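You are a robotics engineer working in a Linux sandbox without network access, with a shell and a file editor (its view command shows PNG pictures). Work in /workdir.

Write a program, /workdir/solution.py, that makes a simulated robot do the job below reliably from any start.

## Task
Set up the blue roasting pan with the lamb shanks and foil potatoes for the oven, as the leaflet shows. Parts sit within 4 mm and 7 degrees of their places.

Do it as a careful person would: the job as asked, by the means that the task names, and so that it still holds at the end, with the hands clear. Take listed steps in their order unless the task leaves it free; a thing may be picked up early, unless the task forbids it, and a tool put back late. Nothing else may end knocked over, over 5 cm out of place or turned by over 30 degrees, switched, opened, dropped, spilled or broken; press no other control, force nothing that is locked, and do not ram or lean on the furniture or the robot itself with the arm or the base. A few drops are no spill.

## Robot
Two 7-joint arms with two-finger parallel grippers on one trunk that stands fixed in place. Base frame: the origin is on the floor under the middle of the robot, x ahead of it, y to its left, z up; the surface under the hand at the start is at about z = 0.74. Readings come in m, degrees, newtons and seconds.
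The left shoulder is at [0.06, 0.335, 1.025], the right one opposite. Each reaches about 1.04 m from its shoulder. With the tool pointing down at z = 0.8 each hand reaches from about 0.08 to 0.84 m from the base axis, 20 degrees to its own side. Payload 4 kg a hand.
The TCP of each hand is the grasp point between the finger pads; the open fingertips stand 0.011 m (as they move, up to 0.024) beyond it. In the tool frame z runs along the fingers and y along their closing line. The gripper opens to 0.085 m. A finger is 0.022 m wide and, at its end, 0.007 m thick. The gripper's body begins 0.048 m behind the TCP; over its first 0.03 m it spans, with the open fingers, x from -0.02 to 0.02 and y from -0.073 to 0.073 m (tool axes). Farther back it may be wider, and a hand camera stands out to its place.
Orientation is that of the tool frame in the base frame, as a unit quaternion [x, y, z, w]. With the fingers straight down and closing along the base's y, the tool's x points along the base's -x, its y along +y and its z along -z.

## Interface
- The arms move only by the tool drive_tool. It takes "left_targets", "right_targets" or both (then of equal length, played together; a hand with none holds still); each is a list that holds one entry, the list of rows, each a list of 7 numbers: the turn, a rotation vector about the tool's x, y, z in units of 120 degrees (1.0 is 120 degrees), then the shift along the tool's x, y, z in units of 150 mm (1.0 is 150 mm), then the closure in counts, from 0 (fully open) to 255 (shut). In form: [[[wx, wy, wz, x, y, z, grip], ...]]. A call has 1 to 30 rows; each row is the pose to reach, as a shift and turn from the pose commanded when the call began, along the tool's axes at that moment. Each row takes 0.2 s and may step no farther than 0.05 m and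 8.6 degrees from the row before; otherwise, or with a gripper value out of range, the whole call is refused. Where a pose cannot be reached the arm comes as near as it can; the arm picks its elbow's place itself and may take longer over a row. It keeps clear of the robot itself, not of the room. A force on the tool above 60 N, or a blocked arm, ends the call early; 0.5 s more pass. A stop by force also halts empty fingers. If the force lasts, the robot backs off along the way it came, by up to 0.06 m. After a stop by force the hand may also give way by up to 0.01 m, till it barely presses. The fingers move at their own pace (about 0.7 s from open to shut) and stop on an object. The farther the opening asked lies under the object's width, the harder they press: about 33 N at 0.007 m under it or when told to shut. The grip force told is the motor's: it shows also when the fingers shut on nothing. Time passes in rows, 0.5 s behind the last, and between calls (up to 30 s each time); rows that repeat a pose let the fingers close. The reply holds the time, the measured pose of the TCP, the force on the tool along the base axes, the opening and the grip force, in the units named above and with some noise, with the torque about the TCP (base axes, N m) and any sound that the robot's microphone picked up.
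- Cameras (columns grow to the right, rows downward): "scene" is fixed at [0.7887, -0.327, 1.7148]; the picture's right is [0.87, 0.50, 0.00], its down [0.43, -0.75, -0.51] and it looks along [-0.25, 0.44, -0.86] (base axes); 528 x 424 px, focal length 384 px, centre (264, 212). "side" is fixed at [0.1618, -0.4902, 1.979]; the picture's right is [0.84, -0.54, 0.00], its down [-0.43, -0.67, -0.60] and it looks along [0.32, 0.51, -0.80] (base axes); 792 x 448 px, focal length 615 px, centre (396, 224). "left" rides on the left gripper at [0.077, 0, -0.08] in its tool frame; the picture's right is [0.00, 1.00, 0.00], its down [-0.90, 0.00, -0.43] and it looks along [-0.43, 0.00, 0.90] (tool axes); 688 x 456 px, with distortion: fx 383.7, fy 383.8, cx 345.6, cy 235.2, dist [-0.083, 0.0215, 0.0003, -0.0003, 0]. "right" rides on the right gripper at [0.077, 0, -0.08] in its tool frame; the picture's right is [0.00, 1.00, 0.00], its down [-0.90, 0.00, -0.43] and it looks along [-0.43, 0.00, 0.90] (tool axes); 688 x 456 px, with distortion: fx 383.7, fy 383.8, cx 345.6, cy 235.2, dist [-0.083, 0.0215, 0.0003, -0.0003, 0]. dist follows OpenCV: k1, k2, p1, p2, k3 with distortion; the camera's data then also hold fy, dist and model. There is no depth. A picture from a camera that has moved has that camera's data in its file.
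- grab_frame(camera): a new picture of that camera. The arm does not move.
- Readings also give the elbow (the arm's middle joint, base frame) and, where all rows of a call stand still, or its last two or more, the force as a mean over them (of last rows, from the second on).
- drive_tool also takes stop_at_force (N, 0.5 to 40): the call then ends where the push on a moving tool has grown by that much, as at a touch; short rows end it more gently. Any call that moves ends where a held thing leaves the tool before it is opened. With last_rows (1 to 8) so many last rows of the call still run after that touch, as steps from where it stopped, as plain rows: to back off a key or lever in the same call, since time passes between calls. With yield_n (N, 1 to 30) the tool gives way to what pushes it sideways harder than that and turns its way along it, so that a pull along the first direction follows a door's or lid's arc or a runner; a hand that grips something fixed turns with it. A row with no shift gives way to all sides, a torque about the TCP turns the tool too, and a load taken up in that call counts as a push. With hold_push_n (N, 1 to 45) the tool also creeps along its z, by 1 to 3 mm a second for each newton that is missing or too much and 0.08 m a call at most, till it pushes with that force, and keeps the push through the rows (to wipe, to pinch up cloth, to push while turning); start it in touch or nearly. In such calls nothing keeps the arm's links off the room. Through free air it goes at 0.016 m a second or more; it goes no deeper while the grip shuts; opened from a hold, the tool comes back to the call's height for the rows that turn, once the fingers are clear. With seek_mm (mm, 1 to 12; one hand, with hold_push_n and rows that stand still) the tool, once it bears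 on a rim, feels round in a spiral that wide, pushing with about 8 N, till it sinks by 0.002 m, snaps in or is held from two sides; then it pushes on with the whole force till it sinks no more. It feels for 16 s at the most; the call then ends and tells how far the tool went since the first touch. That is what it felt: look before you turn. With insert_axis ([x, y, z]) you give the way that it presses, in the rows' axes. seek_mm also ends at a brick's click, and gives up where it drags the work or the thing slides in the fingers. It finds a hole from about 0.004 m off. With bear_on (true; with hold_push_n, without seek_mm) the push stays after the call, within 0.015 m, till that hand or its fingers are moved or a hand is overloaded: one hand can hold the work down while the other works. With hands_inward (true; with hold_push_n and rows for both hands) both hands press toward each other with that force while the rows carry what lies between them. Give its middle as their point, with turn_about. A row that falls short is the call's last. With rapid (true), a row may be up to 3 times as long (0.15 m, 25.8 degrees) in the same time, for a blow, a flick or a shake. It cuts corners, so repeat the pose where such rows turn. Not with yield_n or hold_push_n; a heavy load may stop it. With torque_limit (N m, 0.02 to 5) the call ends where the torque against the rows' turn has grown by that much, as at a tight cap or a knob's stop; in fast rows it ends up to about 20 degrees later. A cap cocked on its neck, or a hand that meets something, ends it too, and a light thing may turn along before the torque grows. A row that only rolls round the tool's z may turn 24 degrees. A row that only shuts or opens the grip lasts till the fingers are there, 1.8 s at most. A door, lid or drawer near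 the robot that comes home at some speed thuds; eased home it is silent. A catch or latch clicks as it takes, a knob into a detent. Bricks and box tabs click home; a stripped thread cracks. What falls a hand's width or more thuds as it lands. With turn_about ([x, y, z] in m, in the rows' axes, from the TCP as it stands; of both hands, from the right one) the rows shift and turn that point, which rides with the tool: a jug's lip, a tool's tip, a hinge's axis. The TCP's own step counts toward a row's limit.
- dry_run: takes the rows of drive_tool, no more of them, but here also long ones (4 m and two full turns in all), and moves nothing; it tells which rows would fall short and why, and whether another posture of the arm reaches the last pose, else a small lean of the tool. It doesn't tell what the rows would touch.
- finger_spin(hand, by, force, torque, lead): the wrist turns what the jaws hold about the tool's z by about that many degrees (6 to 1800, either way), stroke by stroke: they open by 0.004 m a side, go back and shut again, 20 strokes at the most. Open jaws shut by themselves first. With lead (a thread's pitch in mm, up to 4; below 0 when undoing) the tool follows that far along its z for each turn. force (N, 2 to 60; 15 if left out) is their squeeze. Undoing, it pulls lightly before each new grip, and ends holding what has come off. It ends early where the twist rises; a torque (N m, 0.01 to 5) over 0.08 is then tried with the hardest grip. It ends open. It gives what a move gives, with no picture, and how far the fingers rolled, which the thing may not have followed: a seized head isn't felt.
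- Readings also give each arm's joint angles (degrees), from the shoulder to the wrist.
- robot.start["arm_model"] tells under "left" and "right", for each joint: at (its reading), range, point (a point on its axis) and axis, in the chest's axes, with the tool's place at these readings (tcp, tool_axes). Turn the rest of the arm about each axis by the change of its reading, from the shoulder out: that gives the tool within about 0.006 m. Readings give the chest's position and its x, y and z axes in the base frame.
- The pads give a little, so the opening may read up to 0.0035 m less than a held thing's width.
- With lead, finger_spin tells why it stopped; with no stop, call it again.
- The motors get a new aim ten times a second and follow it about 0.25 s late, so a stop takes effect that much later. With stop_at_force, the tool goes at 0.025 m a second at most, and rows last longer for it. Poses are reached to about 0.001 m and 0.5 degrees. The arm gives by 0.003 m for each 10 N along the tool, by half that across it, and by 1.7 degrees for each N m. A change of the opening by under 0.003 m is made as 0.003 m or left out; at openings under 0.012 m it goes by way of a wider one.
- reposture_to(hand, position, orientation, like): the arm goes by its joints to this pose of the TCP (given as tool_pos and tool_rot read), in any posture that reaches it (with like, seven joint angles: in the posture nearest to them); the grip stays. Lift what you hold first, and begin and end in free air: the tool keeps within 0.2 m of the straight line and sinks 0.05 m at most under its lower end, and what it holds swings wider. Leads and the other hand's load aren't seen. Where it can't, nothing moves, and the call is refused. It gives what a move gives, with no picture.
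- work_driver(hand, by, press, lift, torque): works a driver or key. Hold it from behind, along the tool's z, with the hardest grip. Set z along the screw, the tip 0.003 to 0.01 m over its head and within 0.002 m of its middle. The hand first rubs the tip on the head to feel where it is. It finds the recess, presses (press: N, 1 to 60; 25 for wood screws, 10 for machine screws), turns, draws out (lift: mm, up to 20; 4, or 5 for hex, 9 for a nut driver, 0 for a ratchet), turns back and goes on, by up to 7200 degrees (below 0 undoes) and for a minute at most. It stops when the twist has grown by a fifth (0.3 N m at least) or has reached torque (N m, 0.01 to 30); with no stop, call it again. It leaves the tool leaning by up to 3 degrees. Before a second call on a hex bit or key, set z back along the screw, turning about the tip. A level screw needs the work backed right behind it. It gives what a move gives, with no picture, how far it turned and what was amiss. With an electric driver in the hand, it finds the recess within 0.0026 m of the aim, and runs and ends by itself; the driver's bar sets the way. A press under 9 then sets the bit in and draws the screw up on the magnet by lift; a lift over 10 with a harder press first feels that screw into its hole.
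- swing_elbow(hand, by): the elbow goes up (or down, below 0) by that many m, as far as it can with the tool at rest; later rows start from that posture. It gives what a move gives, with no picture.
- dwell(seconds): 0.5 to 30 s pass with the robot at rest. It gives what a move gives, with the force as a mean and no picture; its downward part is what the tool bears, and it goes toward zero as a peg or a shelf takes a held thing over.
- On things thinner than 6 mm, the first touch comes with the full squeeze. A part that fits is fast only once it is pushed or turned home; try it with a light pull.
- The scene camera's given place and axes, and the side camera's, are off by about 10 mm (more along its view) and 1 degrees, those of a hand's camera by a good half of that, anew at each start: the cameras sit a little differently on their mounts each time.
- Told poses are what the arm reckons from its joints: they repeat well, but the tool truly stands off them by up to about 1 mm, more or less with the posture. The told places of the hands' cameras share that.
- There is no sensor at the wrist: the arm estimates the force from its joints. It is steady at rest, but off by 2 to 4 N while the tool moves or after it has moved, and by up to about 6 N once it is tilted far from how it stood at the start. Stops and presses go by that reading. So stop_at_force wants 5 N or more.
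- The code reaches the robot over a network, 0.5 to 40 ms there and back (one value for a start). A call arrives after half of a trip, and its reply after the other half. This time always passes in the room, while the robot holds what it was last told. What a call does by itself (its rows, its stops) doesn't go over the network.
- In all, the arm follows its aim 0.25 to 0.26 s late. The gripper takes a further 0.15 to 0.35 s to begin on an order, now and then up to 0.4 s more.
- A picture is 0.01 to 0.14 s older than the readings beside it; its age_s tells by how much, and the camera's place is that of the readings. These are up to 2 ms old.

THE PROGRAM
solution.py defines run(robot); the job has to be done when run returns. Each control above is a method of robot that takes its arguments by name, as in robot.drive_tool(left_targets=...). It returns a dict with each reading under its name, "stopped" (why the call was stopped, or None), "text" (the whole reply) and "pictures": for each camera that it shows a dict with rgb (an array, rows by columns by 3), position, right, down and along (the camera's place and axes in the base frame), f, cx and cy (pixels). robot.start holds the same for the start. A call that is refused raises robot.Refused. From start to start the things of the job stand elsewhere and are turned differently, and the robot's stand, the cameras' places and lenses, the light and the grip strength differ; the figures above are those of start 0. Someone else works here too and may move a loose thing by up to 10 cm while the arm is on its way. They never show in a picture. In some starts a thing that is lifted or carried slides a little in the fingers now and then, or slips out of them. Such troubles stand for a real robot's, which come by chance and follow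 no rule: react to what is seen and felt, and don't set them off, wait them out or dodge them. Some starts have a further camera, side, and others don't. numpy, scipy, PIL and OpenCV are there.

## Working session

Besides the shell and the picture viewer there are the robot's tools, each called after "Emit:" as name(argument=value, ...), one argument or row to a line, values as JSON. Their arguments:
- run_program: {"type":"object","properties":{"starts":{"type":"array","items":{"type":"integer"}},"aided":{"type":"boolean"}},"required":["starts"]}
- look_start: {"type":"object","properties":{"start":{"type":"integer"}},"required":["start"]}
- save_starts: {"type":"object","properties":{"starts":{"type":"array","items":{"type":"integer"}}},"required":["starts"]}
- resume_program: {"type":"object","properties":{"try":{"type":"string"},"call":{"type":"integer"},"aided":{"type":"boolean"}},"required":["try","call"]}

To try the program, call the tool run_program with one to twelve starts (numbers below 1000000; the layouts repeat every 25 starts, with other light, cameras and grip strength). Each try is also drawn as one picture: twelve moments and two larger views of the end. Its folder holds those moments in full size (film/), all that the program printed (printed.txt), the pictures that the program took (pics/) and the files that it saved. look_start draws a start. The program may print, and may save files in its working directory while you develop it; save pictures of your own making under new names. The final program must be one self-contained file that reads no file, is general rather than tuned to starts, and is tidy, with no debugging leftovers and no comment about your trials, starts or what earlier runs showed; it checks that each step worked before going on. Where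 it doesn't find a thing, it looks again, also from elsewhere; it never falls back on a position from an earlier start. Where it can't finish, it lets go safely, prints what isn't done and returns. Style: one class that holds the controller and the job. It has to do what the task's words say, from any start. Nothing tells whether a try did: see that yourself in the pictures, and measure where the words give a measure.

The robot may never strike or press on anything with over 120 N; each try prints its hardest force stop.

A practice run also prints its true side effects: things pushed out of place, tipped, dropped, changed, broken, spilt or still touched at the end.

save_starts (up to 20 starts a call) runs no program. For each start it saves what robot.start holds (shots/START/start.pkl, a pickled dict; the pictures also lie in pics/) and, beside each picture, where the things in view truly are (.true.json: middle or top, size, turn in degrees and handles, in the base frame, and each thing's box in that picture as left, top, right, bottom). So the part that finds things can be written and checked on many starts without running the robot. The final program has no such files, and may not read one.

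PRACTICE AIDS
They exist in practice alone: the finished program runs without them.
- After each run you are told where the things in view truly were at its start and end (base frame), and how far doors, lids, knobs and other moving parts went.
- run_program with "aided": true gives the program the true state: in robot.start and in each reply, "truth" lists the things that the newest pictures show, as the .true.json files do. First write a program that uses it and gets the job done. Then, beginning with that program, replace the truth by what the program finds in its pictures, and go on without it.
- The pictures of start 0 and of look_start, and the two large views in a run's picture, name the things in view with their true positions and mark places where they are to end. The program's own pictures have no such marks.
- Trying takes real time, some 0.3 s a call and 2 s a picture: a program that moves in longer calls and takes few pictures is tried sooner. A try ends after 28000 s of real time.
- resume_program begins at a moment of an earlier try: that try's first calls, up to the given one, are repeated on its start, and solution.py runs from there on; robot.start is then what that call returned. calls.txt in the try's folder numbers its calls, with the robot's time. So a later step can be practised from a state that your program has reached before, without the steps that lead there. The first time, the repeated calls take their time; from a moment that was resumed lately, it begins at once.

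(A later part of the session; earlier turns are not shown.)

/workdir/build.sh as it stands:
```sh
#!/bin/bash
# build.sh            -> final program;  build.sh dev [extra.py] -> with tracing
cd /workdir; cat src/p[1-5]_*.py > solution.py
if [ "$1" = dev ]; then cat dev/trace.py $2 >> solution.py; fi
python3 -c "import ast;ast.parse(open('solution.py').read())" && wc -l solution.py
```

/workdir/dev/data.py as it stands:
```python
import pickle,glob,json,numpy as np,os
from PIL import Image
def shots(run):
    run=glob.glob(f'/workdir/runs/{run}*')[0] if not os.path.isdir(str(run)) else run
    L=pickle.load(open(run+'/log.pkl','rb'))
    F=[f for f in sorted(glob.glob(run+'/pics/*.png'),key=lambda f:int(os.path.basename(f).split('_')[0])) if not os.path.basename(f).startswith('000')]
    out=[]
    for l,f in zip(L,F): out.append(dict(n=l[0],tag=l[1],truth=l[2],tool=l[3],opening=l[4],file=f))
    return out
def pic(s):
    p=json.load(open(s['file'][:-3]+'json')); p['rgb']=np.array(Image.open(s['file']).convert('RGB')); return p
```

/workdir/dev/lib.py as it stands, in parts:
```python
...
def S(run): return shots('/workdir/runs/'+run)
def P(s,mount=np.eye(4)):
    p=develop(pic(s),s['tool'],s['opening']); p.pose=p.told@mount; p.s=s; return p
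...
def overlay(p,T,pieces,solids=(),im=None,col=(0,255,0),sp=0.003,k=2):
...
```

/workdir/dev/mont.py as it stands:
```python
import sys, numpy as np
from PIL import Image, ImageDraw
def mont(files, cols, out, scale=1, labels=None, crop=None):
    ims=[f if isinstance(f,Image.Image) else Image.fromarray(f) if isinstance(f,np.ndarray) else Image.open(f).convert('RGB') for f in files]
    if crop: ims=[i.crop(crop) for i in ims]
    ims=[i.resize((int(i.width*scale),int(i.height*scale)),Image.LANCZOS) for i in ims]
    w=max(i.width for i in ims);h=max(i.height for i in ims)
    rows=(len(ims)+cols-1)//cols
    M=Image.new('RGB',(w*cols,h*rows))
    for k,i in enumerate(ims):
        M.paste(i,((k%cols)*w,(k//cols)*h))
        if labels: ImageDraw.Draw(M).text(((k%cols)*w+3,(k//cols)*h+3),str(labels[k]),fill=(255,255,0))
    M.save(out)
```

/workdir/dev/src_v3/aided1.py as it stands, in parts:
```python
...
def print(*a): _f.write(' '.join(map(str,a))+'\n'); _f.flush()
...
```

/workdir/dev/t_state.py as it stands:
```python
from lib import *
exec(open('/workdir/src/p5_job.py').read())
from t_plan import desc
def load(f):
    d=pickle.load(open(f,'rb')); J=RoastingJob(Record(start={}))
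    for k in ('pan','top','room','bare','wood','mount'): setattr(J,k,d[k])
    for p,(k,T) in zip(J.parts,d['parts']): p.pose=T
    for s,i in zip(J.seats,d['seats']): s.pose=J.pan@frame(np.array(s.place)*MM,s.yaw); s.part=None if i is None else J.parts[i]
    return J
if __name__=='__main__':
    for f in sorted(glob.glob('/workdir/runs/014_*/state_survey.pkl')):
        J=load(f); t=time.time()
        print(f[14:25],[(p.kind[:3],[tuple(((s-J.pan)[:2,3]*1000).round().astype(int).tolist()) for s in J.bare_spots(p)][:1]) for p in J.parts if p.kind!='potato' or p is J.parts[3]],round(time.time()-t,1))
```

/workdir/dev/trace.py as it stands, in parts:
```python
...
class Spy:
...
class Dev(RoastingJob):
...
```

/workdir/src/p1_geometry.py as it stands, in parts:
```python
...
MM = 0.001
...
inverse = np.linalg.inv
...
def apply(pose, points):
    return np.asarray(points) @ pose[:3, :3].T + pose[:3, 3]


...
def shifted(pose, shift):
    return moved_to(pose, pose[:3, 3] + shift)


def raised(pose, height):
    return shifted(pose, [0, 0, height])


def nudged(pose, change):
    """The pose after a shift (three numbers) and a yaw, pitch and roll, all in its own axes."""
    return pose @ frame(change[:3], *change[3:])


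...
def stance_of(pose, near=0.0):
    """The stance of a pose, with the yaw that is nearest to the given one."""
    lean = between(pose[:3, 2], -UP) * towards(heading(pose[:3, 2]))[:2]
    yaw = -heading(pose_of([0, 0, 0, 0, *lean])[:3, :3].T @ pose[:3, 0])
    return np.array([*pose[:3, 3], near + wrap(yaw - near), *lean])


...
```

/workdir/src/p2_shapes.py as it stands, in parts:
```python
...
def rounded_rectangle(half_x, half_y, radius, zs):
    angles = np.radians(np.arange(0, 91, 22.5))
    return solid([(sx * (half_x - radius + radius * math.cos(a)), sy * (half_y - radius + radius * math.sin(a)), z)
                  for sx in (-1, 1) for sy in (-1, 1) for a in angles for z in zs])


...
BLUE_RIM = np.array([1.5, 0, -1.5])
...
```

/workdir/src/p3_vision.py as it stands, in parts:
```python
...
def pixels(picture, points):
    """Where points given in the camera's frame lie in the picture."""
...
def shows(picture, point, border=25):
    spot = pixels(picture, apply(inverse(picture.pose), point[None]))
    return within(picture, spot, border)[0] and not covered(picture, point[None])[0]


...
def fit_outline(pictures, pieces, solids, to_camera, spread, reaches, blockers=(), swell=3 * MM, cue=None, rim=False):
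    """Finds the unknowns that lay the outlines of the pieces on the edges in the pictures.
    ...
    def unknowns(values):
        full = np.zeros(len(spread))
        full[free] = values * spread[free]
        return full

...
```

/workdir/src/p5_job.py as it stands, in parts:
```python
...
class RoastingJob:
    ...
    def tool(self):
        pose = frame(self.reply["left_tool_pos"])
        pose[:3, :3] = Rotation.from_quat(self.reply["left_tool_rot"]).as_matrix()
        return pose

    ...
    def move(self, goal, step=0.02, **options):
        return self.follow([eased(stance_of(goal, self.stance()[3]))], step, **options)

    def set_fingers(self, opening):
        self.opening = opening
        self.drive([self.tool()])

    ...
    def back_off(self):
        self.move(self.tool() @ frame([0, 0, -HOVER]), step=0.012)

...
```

```bash
cd /workdir; grep -n "divider" runs/028_start308/dev.txt | sed -n 2,8p | cut -c1-150; grep -n "took\|carried" runs/028_start308/dev.txt | head -2; cat dev/x_drop.py | head -30
cat > dev/x_cap.py <<'EOF'

def run(robot):
    job = Dev(Spy(robot)); job.opening = 0
    job.mount, job.pan, job.wood = _pk.load(open('/workdir/runs/028_start308/cal.pkl','rb'))
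    top = job.tool(); print(top[:3,3], stance_of(top))
    place = raised(top, -0.094)
    def tr():
        d=[t for t in job.robot.truth if t['name']=='pan divider']; p=[t for t in job.robot.truth if t['name']=='blue roasting pan']
        return (d[0]['centre'], d[0]['tilt']) if d else None, p[0]['centre'] if p else None
    def test(dx,dy):
        h = shifted(place,[dx*MM,dy*MM,0.051]); job.move(h); job.move(raised(h,-0.010),step=0.004); r=tr(); job.move(h)
        print(dx,dy,r)
        if r[0] and r[0][1]>=2:
            spot=shifted(place,[-0.25,0.136,-0.006]); job.move(raised(h,0.03)); job.move(raised(spot,0.085)); job.move(raised(spot,0.008)); job.move(spot,step=0.0016,stop_at_force=7); job.move(raised(spot,0.085)); job.move(raised(h,0.03))
            return False
        return True
    for ax in ((1,0),(-1,0),(0,1),(0,-1)):
        for k in (0.5,1,1.5,2,2.5,3,4,5):
            if not test(ax[0]*k,ax[1]*k): break
EOF
./build.sh dev dev/x_cap.py
```

```text
11: 25 t=42 top -0.462 0.406 [('rack', '[ 184.7 -282.1   23. ] 168.6'), ('shank', '[-17.  354.   27.3] 21.7'), ('shank', '[ 12.4 236.5  33. ] -2.8'), 
12: 25 t=42 == seat divider (0, 0, 22) try 1 cpu 15
13: 27 t=59     see divider8 1 1.0 [-247.2  136.7   17. ] 159.9 m0.86 other 0.68 TRUE-off [-0.6  0.9 -0. ] -1 tilt 0
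14: 27 t=59     refine divider8 1 [-247.2  136.7   17. ] 159.8 m0.86 TRUE-off [-0.6  0.9  0. ] -1 tilt 0
15: 27 t=59 take divider8 c7 d0 x0 w3 o20 r20 (0,0) -> [ 0.  0. 22.] -179.5
16: 29 t=63     close_in divider8 1 [-247.5  136.4   17.1] 159.9 m0.84 TRUE-off [-0.8  0.4 -0.1] -1 tilt 0
17: 29 t=63     close_in divider8 2 [-247.4  136.5   17. ] 159.9 m0.82 TRUE-off [-0.7  0.6  0. ] -1 tilt 0
18: 32 t=67   took 0.0028 TRUE-off [-1.3  0.3  0.3] 0 tilt 0
19: 34 t=71   carried 0.0028 [ -0.9  -0.3 115.9] 0.3 TRUE-off [-0.9  0.9  0.2] -0 tilt 1


import random
class Dropper(Dev):
    todo = []
    def carry(s, part, plan, place):
        if s.todo and s.todo[0][0] == part.kind and plan.grip.point[1] == 0 and s.in_pan(place) and not s.in_pan(s.tool()):
            _, f = s.todo.pop(0)
            s.move(raised(s.tool(), CARRY))
            a = s.stance(); b = stance_of(raised(place, CARRY - 0.005), bearing(place[:3, 3]) + 8); b[2] = a[2]
            path = path_through([a, b], 0.025); n = max(1, int(len(path) * f))
            back, rows = inverse(s.tool()), []
            for k, st in enumerate(path[:n + 5][:28]):
                P = back @ pose_of(st)
                rows.append(np.r_[Rotation.from_matrix(P[:3, :3]).as_rotvec(degrees=True) / 120, P[:3, 3] / 0.15, 255 if k < n + 1 else 150].tolist())
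            s.reply = s.robot.drive_tool(left_targets=[rows]); s.last_seen = None
            s.set_fingers(0); s.L('DROPPED', part.kind, f, s.at(s.tool()), s.true(part.kind, s.tool() @ inverse(plan.hold)))
            return False
        return super().carry(part, plan, place)
    def work_on(s, seat):
        if seat.kind not in s.kinds: raise Stuck('test over')
        if s.todo and s.todo[0][0] == seat.kind: seat.tries = min(seat.tries, 6)
        super().work_on(seat)
def run(robot):
    job = Dropper(Spy(robot)); job.robot.hook = job.watch
    random.seed(int(robot.start['left_tool_pos'][0] * 1e4) + SEED)
    job.kinds = KS; job.todo = [(k, round(random.uniform(*FR), 2)) for k in KS for _ in range(NDROP)]
    job.run(); job.final(); log('END t', job.robot.t, 'calls', job.robot.n, 'open', len(job.open_seats()), 'tries', [s.tries for s in job.seats])
1579 solution.py
```

```bash
cd /workdir; sed -i '/cal.pkl/d; s/raised(top, -0.094)/raised(top, -0.075)/' dev/x_cap.py; ./build.sh dev dev/x_cap.py
```

```text
1578 solution.py
```

Emit:
resume_program(
  try="028_start308",
  call=34,
  aided=true,
)

```text
start 308: the program ran to its end; ended at 150 s after 72 calls; force stops 0; side effects: roast divider is still touched; picture: runs/029_start308/film.png
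truly, at the start (base frame, m): pan divider middle [0.433, 0.552, 0.762], turned -111.0 degrees; bone rest middle [0.457, 0.728, 0.761], turned 119.0 degrees; potato rack middle [0.864, 0.132, 0.768], turned -102.0 degrees; lamb shank middle [0.664, 0.767, 0.779], turned 22.0 degrees; lamb shank middle [0.694, 0.651, 0.779], turned -3.0 degrees; foil-wrapped potato middle [0.44, 0.233, 0.764], turned -142.0 degrees; foil-wrapped potato middle [0.567, 0.04, 0.764], turned 148.0 degrees; foil-wrapped potato middle [0.664, 0.131, 0.764], turned 101.0 degrees; foil-wrapped potato middle [0.475, 0.389, 0.764], turned -54.0 degrees; flame ring middle [0.58, -0.12, 0.746], turned -90.0 degrees; gas knob middle [0.513, -0.21, 0.752], turned -90.0 degrees; gas jet middle [0.515, -0.27, 0.749], turned -90.0 degrees
truly, at the end (base frame, m): pan divider middle [0.679, 0.41, 0.82], turned -90.0 degrees; bone rest middle [0.457, 0.728, 0.761], turned 119.0 degrees; potato rack middle [0.864, 0.132, 0.768], turned -102.0 degrees; lamb shank middle [0.664, 0.767, 0.779], turned 22.0 degrees; lamb shank middle [0.694, 0.651, 0.779], turned -3.0 degrees; foil-wrapped potato middle [0.44, 0.233, 0.764], turned -142.0 degrees; foil-wrapped potato middle [0.567, 0.04, 0.764], turned 148.0 degrees; foil-wrapped potato middle [0.664, 0.131, 0.764], turned 101.0 degrees; foil-wrapped potato middle [0.475, 0.389, 0.764], turned -54.0 degrees; blue roasting pan middle [0.68, 0.415, 0.766], turned -90.0 degrees; leaflet middle [0.928, 0.494, 0.873], turned -89.0 degrees; red meat board middle [0.693, 0.697, 0.745], turned -90.0 degrees; inner crown middle [0.513, -0.397, 0.748], turned -90.0 degrees; flame cap middle [0.508, -0.483, 0.747], turned -90.0 degrees; gas knob middle [0.513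, -0.21, 0.752], turned -90.0 degrees
[0.7 0.4 0.9] [ 0.7  0.4  0.9  0.3  0.3 -0.2]
0.5 0.0 (([0.682, 0.415, 0.81], 2), [0.68, 0.415, 0.766])
-0.5 0.0 (([0.679, 0.415, 0.808], 1), [0.68, 0.415, 0.766])
-1 0 (([0.679, 0.416, 0.809], 1), [0.68, 0.415, 0.766])
-1.5 0.0 (([0.679, 0.415, 0.809], 3), [0.68, 0.415, 0.766])
0.0 0.5 (([0.68, 0.415, 0.809], 1), [0.68, 0.415, 0.766])
0 1 (([0.68, 0.416, 0.808], 1), [0.68, 0.415, 0.766])
0.0 1.5 (([0.68, 0.417, 0.809], 0), [0.68, 0.415, 0.766])
0 2 (([0.679, 0.418, 0.809], 0), [0.68, 0.415, 0.766])
0.0 2.5 (([0.68, 0.417, 0.808], 0), [0.68, 0.415, 0.766])
0 3 (([0.68, 0.419, 0.809], 1), [0.68, 0.415, 0.766])
0 4 (([0.681, 0.419, 0.809], 0), [0.68, 0.415, 0.766])
0 5 (([0.68, 0.42, 0.809], 0), [0.68, 0.415, 0.766])
0.0 -0.5 (([0.681, 0.414, 0.809], 0), [0.68, 0.415, 0.766])
0 -1 (([0.68, 0.414, 0.809], 0), [0.68, 0.415, 0.766])
0.0 -1.5 (([0.681, 0.413, 0.81], 0), [0.68, 0.415, 0.766])
0 -2 (([0.68, 0.413, 0.809], 1), [0.68, 0.415, 0.766])
0.0 -2.5 (([0.68, 0.413, 0.808], 0), [0.68, 0.415, 0.766])
0 -3 (([0.679, 0.411, 0.809], 0), [0.68, 0.415, 0.766])
0 -4 (([0.681, 0.411, 0.809], 0), [0.68, 0.415, 0.766])
0 -5 (([0.681, 0.41, 0.808], 0), [0.68, 0.415, 0.766])
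```

```bash
cd /workdir; grep -v "held thing" runs/028_start416/dev.txt | cut -c1-150 | sed -n '14,48p'; cd dev; python3 - <<'EOF'
from t_state import *
J=load('/workdir/runs/028_start308/state_survey.pkl'); sh=S('028_start308')
ims=[]
for s in sh[1:5]:
    p=P(s,J.mount)
    for x in (-0.1,0.1):
        q=apply(J.pan,[x,0,0.025])
        u=pixels(p,apply(inverse(p.pose),q[None]))[0].round().astype(int)
        if shows(p,q,45):
            im=np.clip(pic(s)['rgb'][u[1]-45:u[1]+45,u[0]-45:u[0]+45]*2.0,0,255).astype(np.uint8); ims.append(cv2.resize(im,None,fx=4,fy=4,interpolation=cv2.INTER_CUBIC))
mont(ims[:4],4,'../view/a.png',1.0)
EOF
```

```text
 27 t=59     refine divider8 1 [-242.7  -50.    17. ] 93.9 m0.90 TRUE-off [-0.8 -0.6  0. ] -1 tilt 0
 27 t=59 take divider8 c8 d0 x0 w3 o20 r20 (0,0) -> [ 0.  0. 22.] -179.6
 30 t=66     close_in divider8 1 [-242.6  -50.5   16.5] 93.9 m0.88 TRUE-off [-0.4 -0.5  0.5] -1 tilt 0
 30 t=66     close_in divider8 2 [-242.6  -50.3   17. ] 93.9 m0.88 TRUE-off [-0.5 -0.6  0. ] -1 tilt 0
 33 t=70   took 0.0028 TRUE-off [-0.5  0.5 -1.1] 0 tilt 0
 35 t=75   carried 0.0028 [ -0.1  -0.4 115.7] 0.2 TRUE-off [ 0.   0.4 -1.6] -0 tilt 0
 37 t=80   lowered [0.4 0.6 1.4] [-2.1, 1.4, 5.7] 0.0032 TRUE-off [-0.  -0.2  0. ] -0 tilt 0
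 39 t=84   released 0.02 TRUE-off [-0.  -0.2  0. ] -0 tilt 0
 41 t=85     see divider8 1 1.0 [ 0.8  1.  21.8] -179.2 m0.88 other 0.74 TRUE-off [0.8 0.8 0.2] -1 tilt 0
 41 t=85     refine divider8 1 [ 0.8  1.  21.8] -179.2 m0.88 TRUE-off [0.8 0.8 0.2] -1 tilt 0
 41 t=85 SEATED divider8 (0, 0, 22) [ 0.8  1.  -0.2] TRUE-off [0.  0.2 0. ] -0 tilt 0
 41 t=85 == seat rest (46, 76, 21) try 1 cpu 15
 43 t=88     see rest7 1 1.0 [-182.7  250.2   17.5] 78.6 m0.86 other 0.52 TRUE-off [-1.   0.1 -1.5] -1 tilt 0
 43 t=88     refine rest7 1 [-182.7  250.3   16. ] 78.6 m0.86 TRUE-off [-1.1  0.1  0. ] -1 tilt 0
 43 t=88 take rest7 c10 d0 x0 w4 o20 r20 (0,0) -> [45.5 76.3 21. ] 90.4
 45 t=92     close_in rest7 1 [-182.4  250.    17.2] 78.5 m0.83 TRUE-off [-0.9  0.4 -1.2] -1 tilt 0
 45 t=92     close_in rest7 2 [-182.6  250.1   16. ] 78.5 m0.81 TRUE-off [-0.9  0.2  0. ] -0 tilt 0
 48 t=96   took 0.0041 TRUE-off [-0.7  0.1  0.8] -0 tilt 0
 50 t=100   carried 0.0041 [ 45.4  76.8 121.5] 90.2 TRUE-off [0.4 0.4 0.6] -0 tilt 0
 52 t=105   lowered [ 0.1 -0.2 -0.3] [2.4, -0.1, 3.2] 0.0041 TRUE-off [-0.1 -0.5  0. ] 1 tilt 0
 54 t=108   released 0.02 TRUE-off [-0.1 -0.5  0. ] -0 tilt 0
 56 t=111     refresh divider8 1 [ 0.6 -0.2 21.8] -179.1 m0.91 TRUE-off [ 0.6 -0.5  0.2] -1 tilt 0
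 56 t=111     see rest7 1 1.0 [45.8 76.3 22.5] 90.9 m0.88 other 0.62 TRUE-off [-0.1 -0.2 -1.5] -1 tilt 0
 56 t=111     refine rest7 1 [45.8 76.3 22.5] 90.9 m0.88 TRUE-off [-0.1 -0.2 -1.5] -1 tilt 0
 56 t=111 SEATED rest7 (46, 76, 21) [ 0.  -0.3  1.5] TRUE-off [-0.1 -0.5  0. ] -0 tilt 0
 56 t=111 == seat rack (0, -77, 28) try 1 cpu 16
 58 t=115     see rack0 1 1.0 [ 215.2 -314.1   24.2] 4.1 m0.95 other 0.60 TRUE-off [-0.2 -0.7 -1.2] -0 tilt 0
 58 t=115     refine rack0 1 [ 215.3 -314.    23. ] 4.1 m0.89 TRUE-off [-0.3 -0.7  0. ] -0 tilt 0
 58 t=115 take rack0 c16 d0 x0 w18 o40 r40 (34,-9) -> [  0.5 -77.   28. ] 0.4
 60 t=117     close_in rack0 1 [ 215.2 -314.4   24.5] 4.2 m0.94 TRUE-off [-0.3 -0.4 -1.5] -0 tilt 0
 60 t=117     close_in rack0 2 [ 215.5 -314.1   23. ] 4.2 m0.82 TRUE-off [-0.5 -0.6  0. ] -0 tilt 0
 63 t=122   took 0.0176 TRUE-off [-0.9 -0.3  0.4] -0 tilt 0
 64 t=124   SLIPPED 0.0 [ 209.  -312.8  134. ] -10.9 TRUE-off [  0.2  -0.6 -81. ] -1 tilt 0
 66 t=126   released 0.04 TRUE-off [ 214.  -239.2   -5. ] 3 tilt 0
 68 t=128     see rack0 1 1.0 [ 216.7 -315.2   24.5] 3.4 m0.96 other 0.59 TRUE-off [-0.6  0.5 -1.5] -0 tilt 0
```

View /workdir/view/a.png

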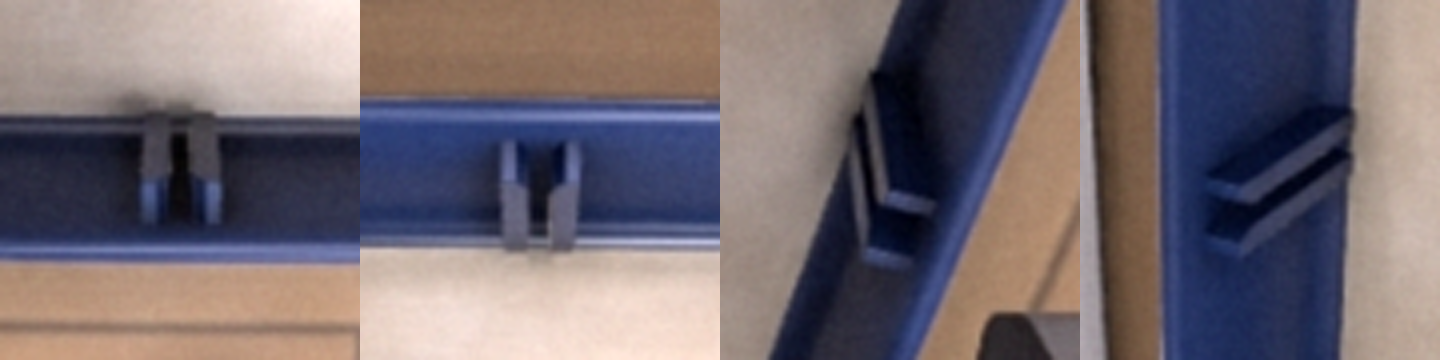

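```bash
cd /workdir; grep -v "held thing\|close_in\|  see" runs/028_start416/dev.txt | cut -c1-150 | sed -n '39,84p'; cd dev; python3 - <<'EOF'
from lib import *
o=None
for s in S('028_start416'):
    for t in s['truth']:
        if t['name']=='blue roasting pan' and (t['centre'],t['yaw'])!=o: o=t['centre'],t['yaw']; print(s['n'],o)
EOF
```

```text
 83 t=157     refine shank1 1 [-265.5  112.6   24. ] -6.1 m0.75 TRUE-off [ 0.6 -0.3  0. ] 0 tilt 0
 83 t=157 take shank1 c49 d0 x-24 w56 o74 r74 (0,30) -> [ -0.7 109.   29. ] 0.4
 88 t=165   took 0.0536 TRUE-off [ 0.3 -0.5 -1.2] -0 tilt 0
 90 t=170   carried 0.0536 [-24.5 101.1 118.1] 0.1 TRUE-off [ 0.5  0.3 -1.6] -0 tilt 0
      ! 92 stopped in row 8 (left hand): the force on the tool changed by as much as was asked; the commanded pose now lies on the row's line, as far 
 93 t=176   lowered [-0.  -0.8  3.2] [1.4, -0.5, -2.8] 0.0536 TRUE-off [ 0.7 -0.8  1. ] -0 tilt 1
 95 t=179   released 0.0743 TRUE-off [ 0.7 -0.8  0. ] -0 tilt 0
 97 t=181     refresh rest7 1 [46.  77.7 22.5] 91.0 m0.85 TRUE-off [-1.5 -0.  -1.5] -1 tilt 0
 97 t=181     refine shank1 1 [  0.1 109.7  29. ] 0.1 m0.78 TRUE-off [-0.1 -1.5  0. ] -0 tilt 0
 97 t=181 SEATED shank1 (0, 109, 29) [0.8 0.7 0. ] TRUE-off [ 0.7 -0.8  0. ] -0 tilt 0
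 97 t=181 == seat shank (0, 43, 29) try 1 cpu 20
102 t=186   tumbled shank2 [ 73.5 390.9  25.4] 0.7 TRUE-off [-0.5 -0.6 -0.4] -1 tilt 44
102 t=186 MAKE-WAY shank2
102 t=186 take shank2 c62 d0 x41 w20 o26 r34 (15,29) -> [  9.9 327.2  25.4] 0.7
107 t=198   took 0.0168 TRUE-off [-1.3  0.2 -1.9] -0 tilt 44
111 t=208   released 0.0336 TRUE-off [ 9.9 60.9 -1.4] -2 tilt 120
115 t=214     refine shank2 1 [ 19.4 389.1  24. ] -0.7 m0.76 TRUE-off [-0.4 -0.9  0. ] -0 tilt 120
115 t=214 == seat shank (0, 43, 29) try 2 cpu 24
115 t=214 MAKE-WAY shank2
115 t=214 take shank2 c43 d0 x41 w20 o34 r34 (0,40) -> [-44.2 325.5  24. ] -0.7
120 t=227   took 0.0164 TRUE-off [ 0.1 -0.4 -0.3] -0 tilt 120
124 t=236   released 0.0344 TRUE-off [11.4 62.9 -0. ] 1 tilt 150
128 t=242     refine shank2 1 [-31.8 389.1  24. ] 0.2 m0.73 TRUE-off [-0.2 -0.9  0. ] -0 tilt 150
128 t=242 == seat shank (0, 43, 29) try 3 cpu 28
128 t=242 MAKE-WAY shank2
128 t=242 take shank2 c43 d0 x41 w20 o34 r34 (0,30) -> [-95.4 325.5  24. ] 0.2
135 t=257   NOT-TAKEN 0.0344 TRUE-off [  0.1  26.4 -47.6] -0 tilt 150
137 t=262     refine shank2 1 [-32.2 389.3  24. ] 0.8 m0.74 TRUE-off [ 0.2 -1.1  0. ] -1 tilt 150
137 t=262 == seat shank (0, 43, 29) try 4 cpu 32
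137 t=262 MAKE-WAY shank2
137 t=262 take shank2 c44 d0 x41 w20 o34 r34 (0,40) -> [-95.9 325.7  24. ] 0.8
142 t=274   took 0.0164 TRUE-off [ 0.6 -1.4 -0. ] -1 tilt 150
144 t=281       PUSHED divider (0, 0, 22) [ 1. -6.  0.] drive_tool follow draw <genexpr>
144 t=281       PUSHED rest (46, 76, 21) [-2. -5.  0.] drive_tool follow draw <genexpr>
144 t=281       PUSHED rack (0, -77, 28) [ 2. -6.  0.] drive_tool follow draw <genexpr>
144 t=281       PUSHED shank (0, 109, 29) [-2. -6.  0.] drive_tool follow draw <genexpr>
146 t=284   released 0.0344 TRUE-off [ 1.1 17.5 -0. ] -3 tilt 150
148 t=287     refine shank2 1 [-95.  343.5  24. ] -1.8 m0.72 TRUE-off [ 0.1 -0.3  0. ] -0 tilt 150
148 t=287 == seat shank (0, 43, 29) try 5 cpu 37
148 t=287 take shank2 c136 d15 x-24 w56 o74 r60 (0,0) -> [-0.3 43.  29. ] 0.4
153 t=296   took 0.054 TRUE-off [ 0.2 -0.5  0.3] -0 tilt 150
155 t=301   carried 0.054 [-24.6  42.9 119.1] 0.1 TRUE-off [0.6 0.2 0.6] -0 tilt 150
      ! 156 stopped in row 3 (left hand): the force on the tool changed by as much as was asked; the commanded pose now lies on the row's line, as far
156 t=304   lowered [ 0.2 -0.  18.3] [-0.4, 0.5, -3.4] 0.054 TRUE-off [ 0.3 -0.8 18. ] -0 tilt 150
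157 t=305       PUSHED shank (0, 109, 29) [0. 2. 0.] drive_tool set_fingers let_go let_go
158 t=306   released 0.0603 TRUE-off [ 5.3 -3.8  0. ] -2 tilt 150
4 ([0.68, 0.365, 0.766], -90.0)
148 ([0.68, 0.359, 0.766], -89.0)
```

```bash
cd /workdir; cat > dev/x_cap.py <<'EOF'

def run(robot):
    job = Dev(Spy(robot)); job.opening = 0
    top = job.tool()
    def tr(): return [(t['name'][:9],t['centre'],t['yaw'],t['tilt']) for t in job.robot.truth if (t['name']=='lamb shank' and t['centre'][1]>0.6) or 'board' in t['name']], job.reply['left_opening']
    print(tr(), [t for t in job.robot.truth if 'board' in t['name']])
    for h in (0.005,0.015,0.03,0.05):
        job.move(raised(top,h)); print(h,tr())
    job.move(shifted(top,[0,-0.05,0.05])); print(tr())
    job.move(shifted(top,[0,-0.05,0.01]),stop_at_force=8); print(tr())
    job.set_fingers(0.034); job.back_off(); print(tr())
EOF
./build.sh dev dev/x_cap.py
```

```text
1571 solution.py
```

Emit:
resume_program(
  try="028_start416",
  call=107,
  aided=true,
)

```text
start 416: the program ran to its end; ended at 208 s after 8 calls; force stops 0; side effects: none; picture: runs/030_start416/film.png
truly, at the start (base frame, m): pan divider middle [0.438, 0.314, 0.762], turned -177.0 degrees; bone rest middle [0.497, 0.614, 0.761], turned 78.0 degrees; potato rack middle [0.895, 0.05, 0.768], turned 94.0 degrees; lamb shank middle [0.753, 0.755, 0.77], turned 0.0 degrees; lamb shank middle [0.415, 0.477, 0.769], turned -6.0 degrees; foil-wrapped potato middle [0.49, 0.152, 0.764], turned -35.0 degrees; foil-wrapped potato middle [0.452, -0.049, 0.764], turned 103.0 degrees; foil-wrapped potato middle [0.61, 0.141, 0.764], turned -158.0 degrees; foil-wrapped potato middle [0.554, -0.012, 0.764], turned 21.0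 degrees; flame ring middle [0.58, -0.17, 0.746], turned -90.0 degrees; gas knob middle [0.513, -0.26, 0.752], turned -90.0 degrees; blue roasting pan middle [0.68, 0.365, 0.766], turned -90.0 degrees; gas jet middle [0.515, -0.32, 0.749], turned -90.0 degrees
truly, at the end (base frame, m): pan divider middle [0.68, 0.365, 0.767], turned -90.0 degrees; bone rest middle [0.726, 0.441, 0.766], turned 90.0 degrees; potato rack middle [0.679, 0.286, 0.773], turned 90.0 degrees; lamb shank middle [0.752, 0.698, 0.779], turned 2.0 degrees; lamb shank middle [0.68, 0.473, 0.774], turned 0.0 degrees; foil-wrapped potato middle [0.49, 0.152, 0.764], turned -35.0 degrees; foil-wrapped potato middle [0.452, -0.049, 0.764], turned 103.0 degrees; foil-wrapped potato middle [0.61, 0.141, 0.764], turned -158.0 degrees; foil-wrapped potato middle [0.554, -0.012, 0.764], turned 21.0 degrees; red meat board middle [0.693, 0.645, 0.745], turned -90.0 degrees; leaflet middle [0.932, 0.402, 0.873], turned -88.0 degrees; blue roasting pan middle [0.68, 0.365, 0.766], turned -90.0 degrees; inner crown middle [0.513, -0.447, 0.748], turned -90.0 degrees; gas jet middle [0.515, -0.32, 0.749], turned -90.0 degrees; flame cap middle [0.508, -0.533, 0.747], turned -90.0 degrees; gas knob middle [0.513, -0.26, 0.752], turned -90.0 degrees
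([('lamb shan', [0.753, 0.755, 0.77], 0.0, 44), ('red meat ', [0.693, 0.645, 0.745], -90.0, 0)], 0.0168) [{'name': 'red meat board', 'centre': [0.693, 0.645, 0.745], 'size': [0.178, 0.23, 0.01], 'yaw': -90.0, 'tilt': 0, 'foot_top_z': [0.74, 0.75]}]
0.005 ([('lamb shan', [0.753, 0.755, 0.773], 0.0, 44), ('red meat ', [0.693, 0.645, 0.745], -90.0, 0)], 0.0168)
0.015 ([('lamb shan', [0.753, 0.756, 0.785], 0.0, 44), ('red meat ', [0.693, 0.645, 0.745], -90.0, 0)], 0.0168)
0.03 ([('lamb shan', [0.753, 0.755, 0.8], 0.0, 44), ('red meat ', [0.693, 0.645, 0.745], -90.0, 0)], 0.0168)
0.05 ([('lamb shan', [0.754, 0.756, 0.82], 0.0, 44), ('red meat ', [0.693, 0.645, 0.745], -90.0, 0)], 0.0168)
([('lamb shan', [0.753, 0.706, 0.82], 0.0, 44), ('red meat ', [0.693, 0.645, 0.745], -90.0, 0)], 0.0168)
([('lamb shan', [0.754, 0.705, 0.78], 0.0, 44), ('red meat ', [0.693, 0.645, 0.745], -90.0, 0)], 0.0168)
([('lamb shan', [0.752, 0.698, 0.779], 2.0, 30), ('red meat ', [0.693, 0.645, 0.745], -90.0, 0)], 0.034)
```

```bash
cd /workdir/dev; cat > t_rim.py <<'EOF'
from t_state import *
import os
runs=[r for r in sorted(os.listdir('/workdir/runs')) if r[:3]=='028'][:8]
D=[]
for r in runs:
    mount,pan,wood=pickle.load(open('/workdir/runs/%s/cal.pkl'%r,'rb')); sh=S(r)
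    k=[i for i,s in enumerate(sh) if 'measure_pan' in s['tag']][0]
    D.append((P(sh[k],mount),pan))
for hx,hy,rad in ((107,150,12),(106,149,12),(105,148,12),(106,150,12),(106,149,16),(106,149,8),(105,149,12)):
    rim=rounded_rectangle(hx,hy,rad,(45.9,46)); R=[]
    for p,pan in D:
        f=fit_outline([p],[rim],[rim],lambda u,pic_: inverse(pic_.pose)@nudged(pan,u),[.01,.01,.003,3,0,0],(40,20,10,5),swell=8*MM,cue=-BLUE_RIM)
        R.append([*f.unknowns[:3]*1000,f.unknowns[3],f.match,f.share])
    print(hx,hy,rad,np.mean(R,0),np.std(R,0))
rim=rounded_rectangle(106,149,12,(45.9,46))
mont([overlay(p,pan,[rim],k=1,sp=0.006) for p,pan in D[:2]],2,'../view/a.png',1.0)
EOF
python3 t_rim.py
```

```text
107 150 12 [-0.16  0.07  0.82  0.04  0.73  0.72] [0.09 0.29 0.39 0.04 0.01 0.02]
106 149 12 [-0.1   0.13  2.98  0.03  0.76  0.72] [0.08 0.27 0.42 0.04 0.01 0.02]
105 148 12 [-0.02  0.16  5.08  0.04  0.76  0.72] [0.09 0.28 0.43 0.04 0.02 0.02]
106 150 12 [-0.02  0.16  2.31  0.03  0.75  0.72] [0.08 0.26 0.43 0.04 0.02 0.02]
106 149 16 [-0.06  0.14  3.14  0.03  0.75  0.72] [0.08 0.27 0.42 0.04 0.01 0.02]
106 149 8 [-0.09  0.13  3.01  0.04  0.73  0.72] [0.08 0.28 0.42 0.04 0.01 0.02]
105 149 12 [0.06 0.19 4.42 0.03 0.72 0.72] [0.07 0.27 0.43 0.04 0.02 0.02]
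```

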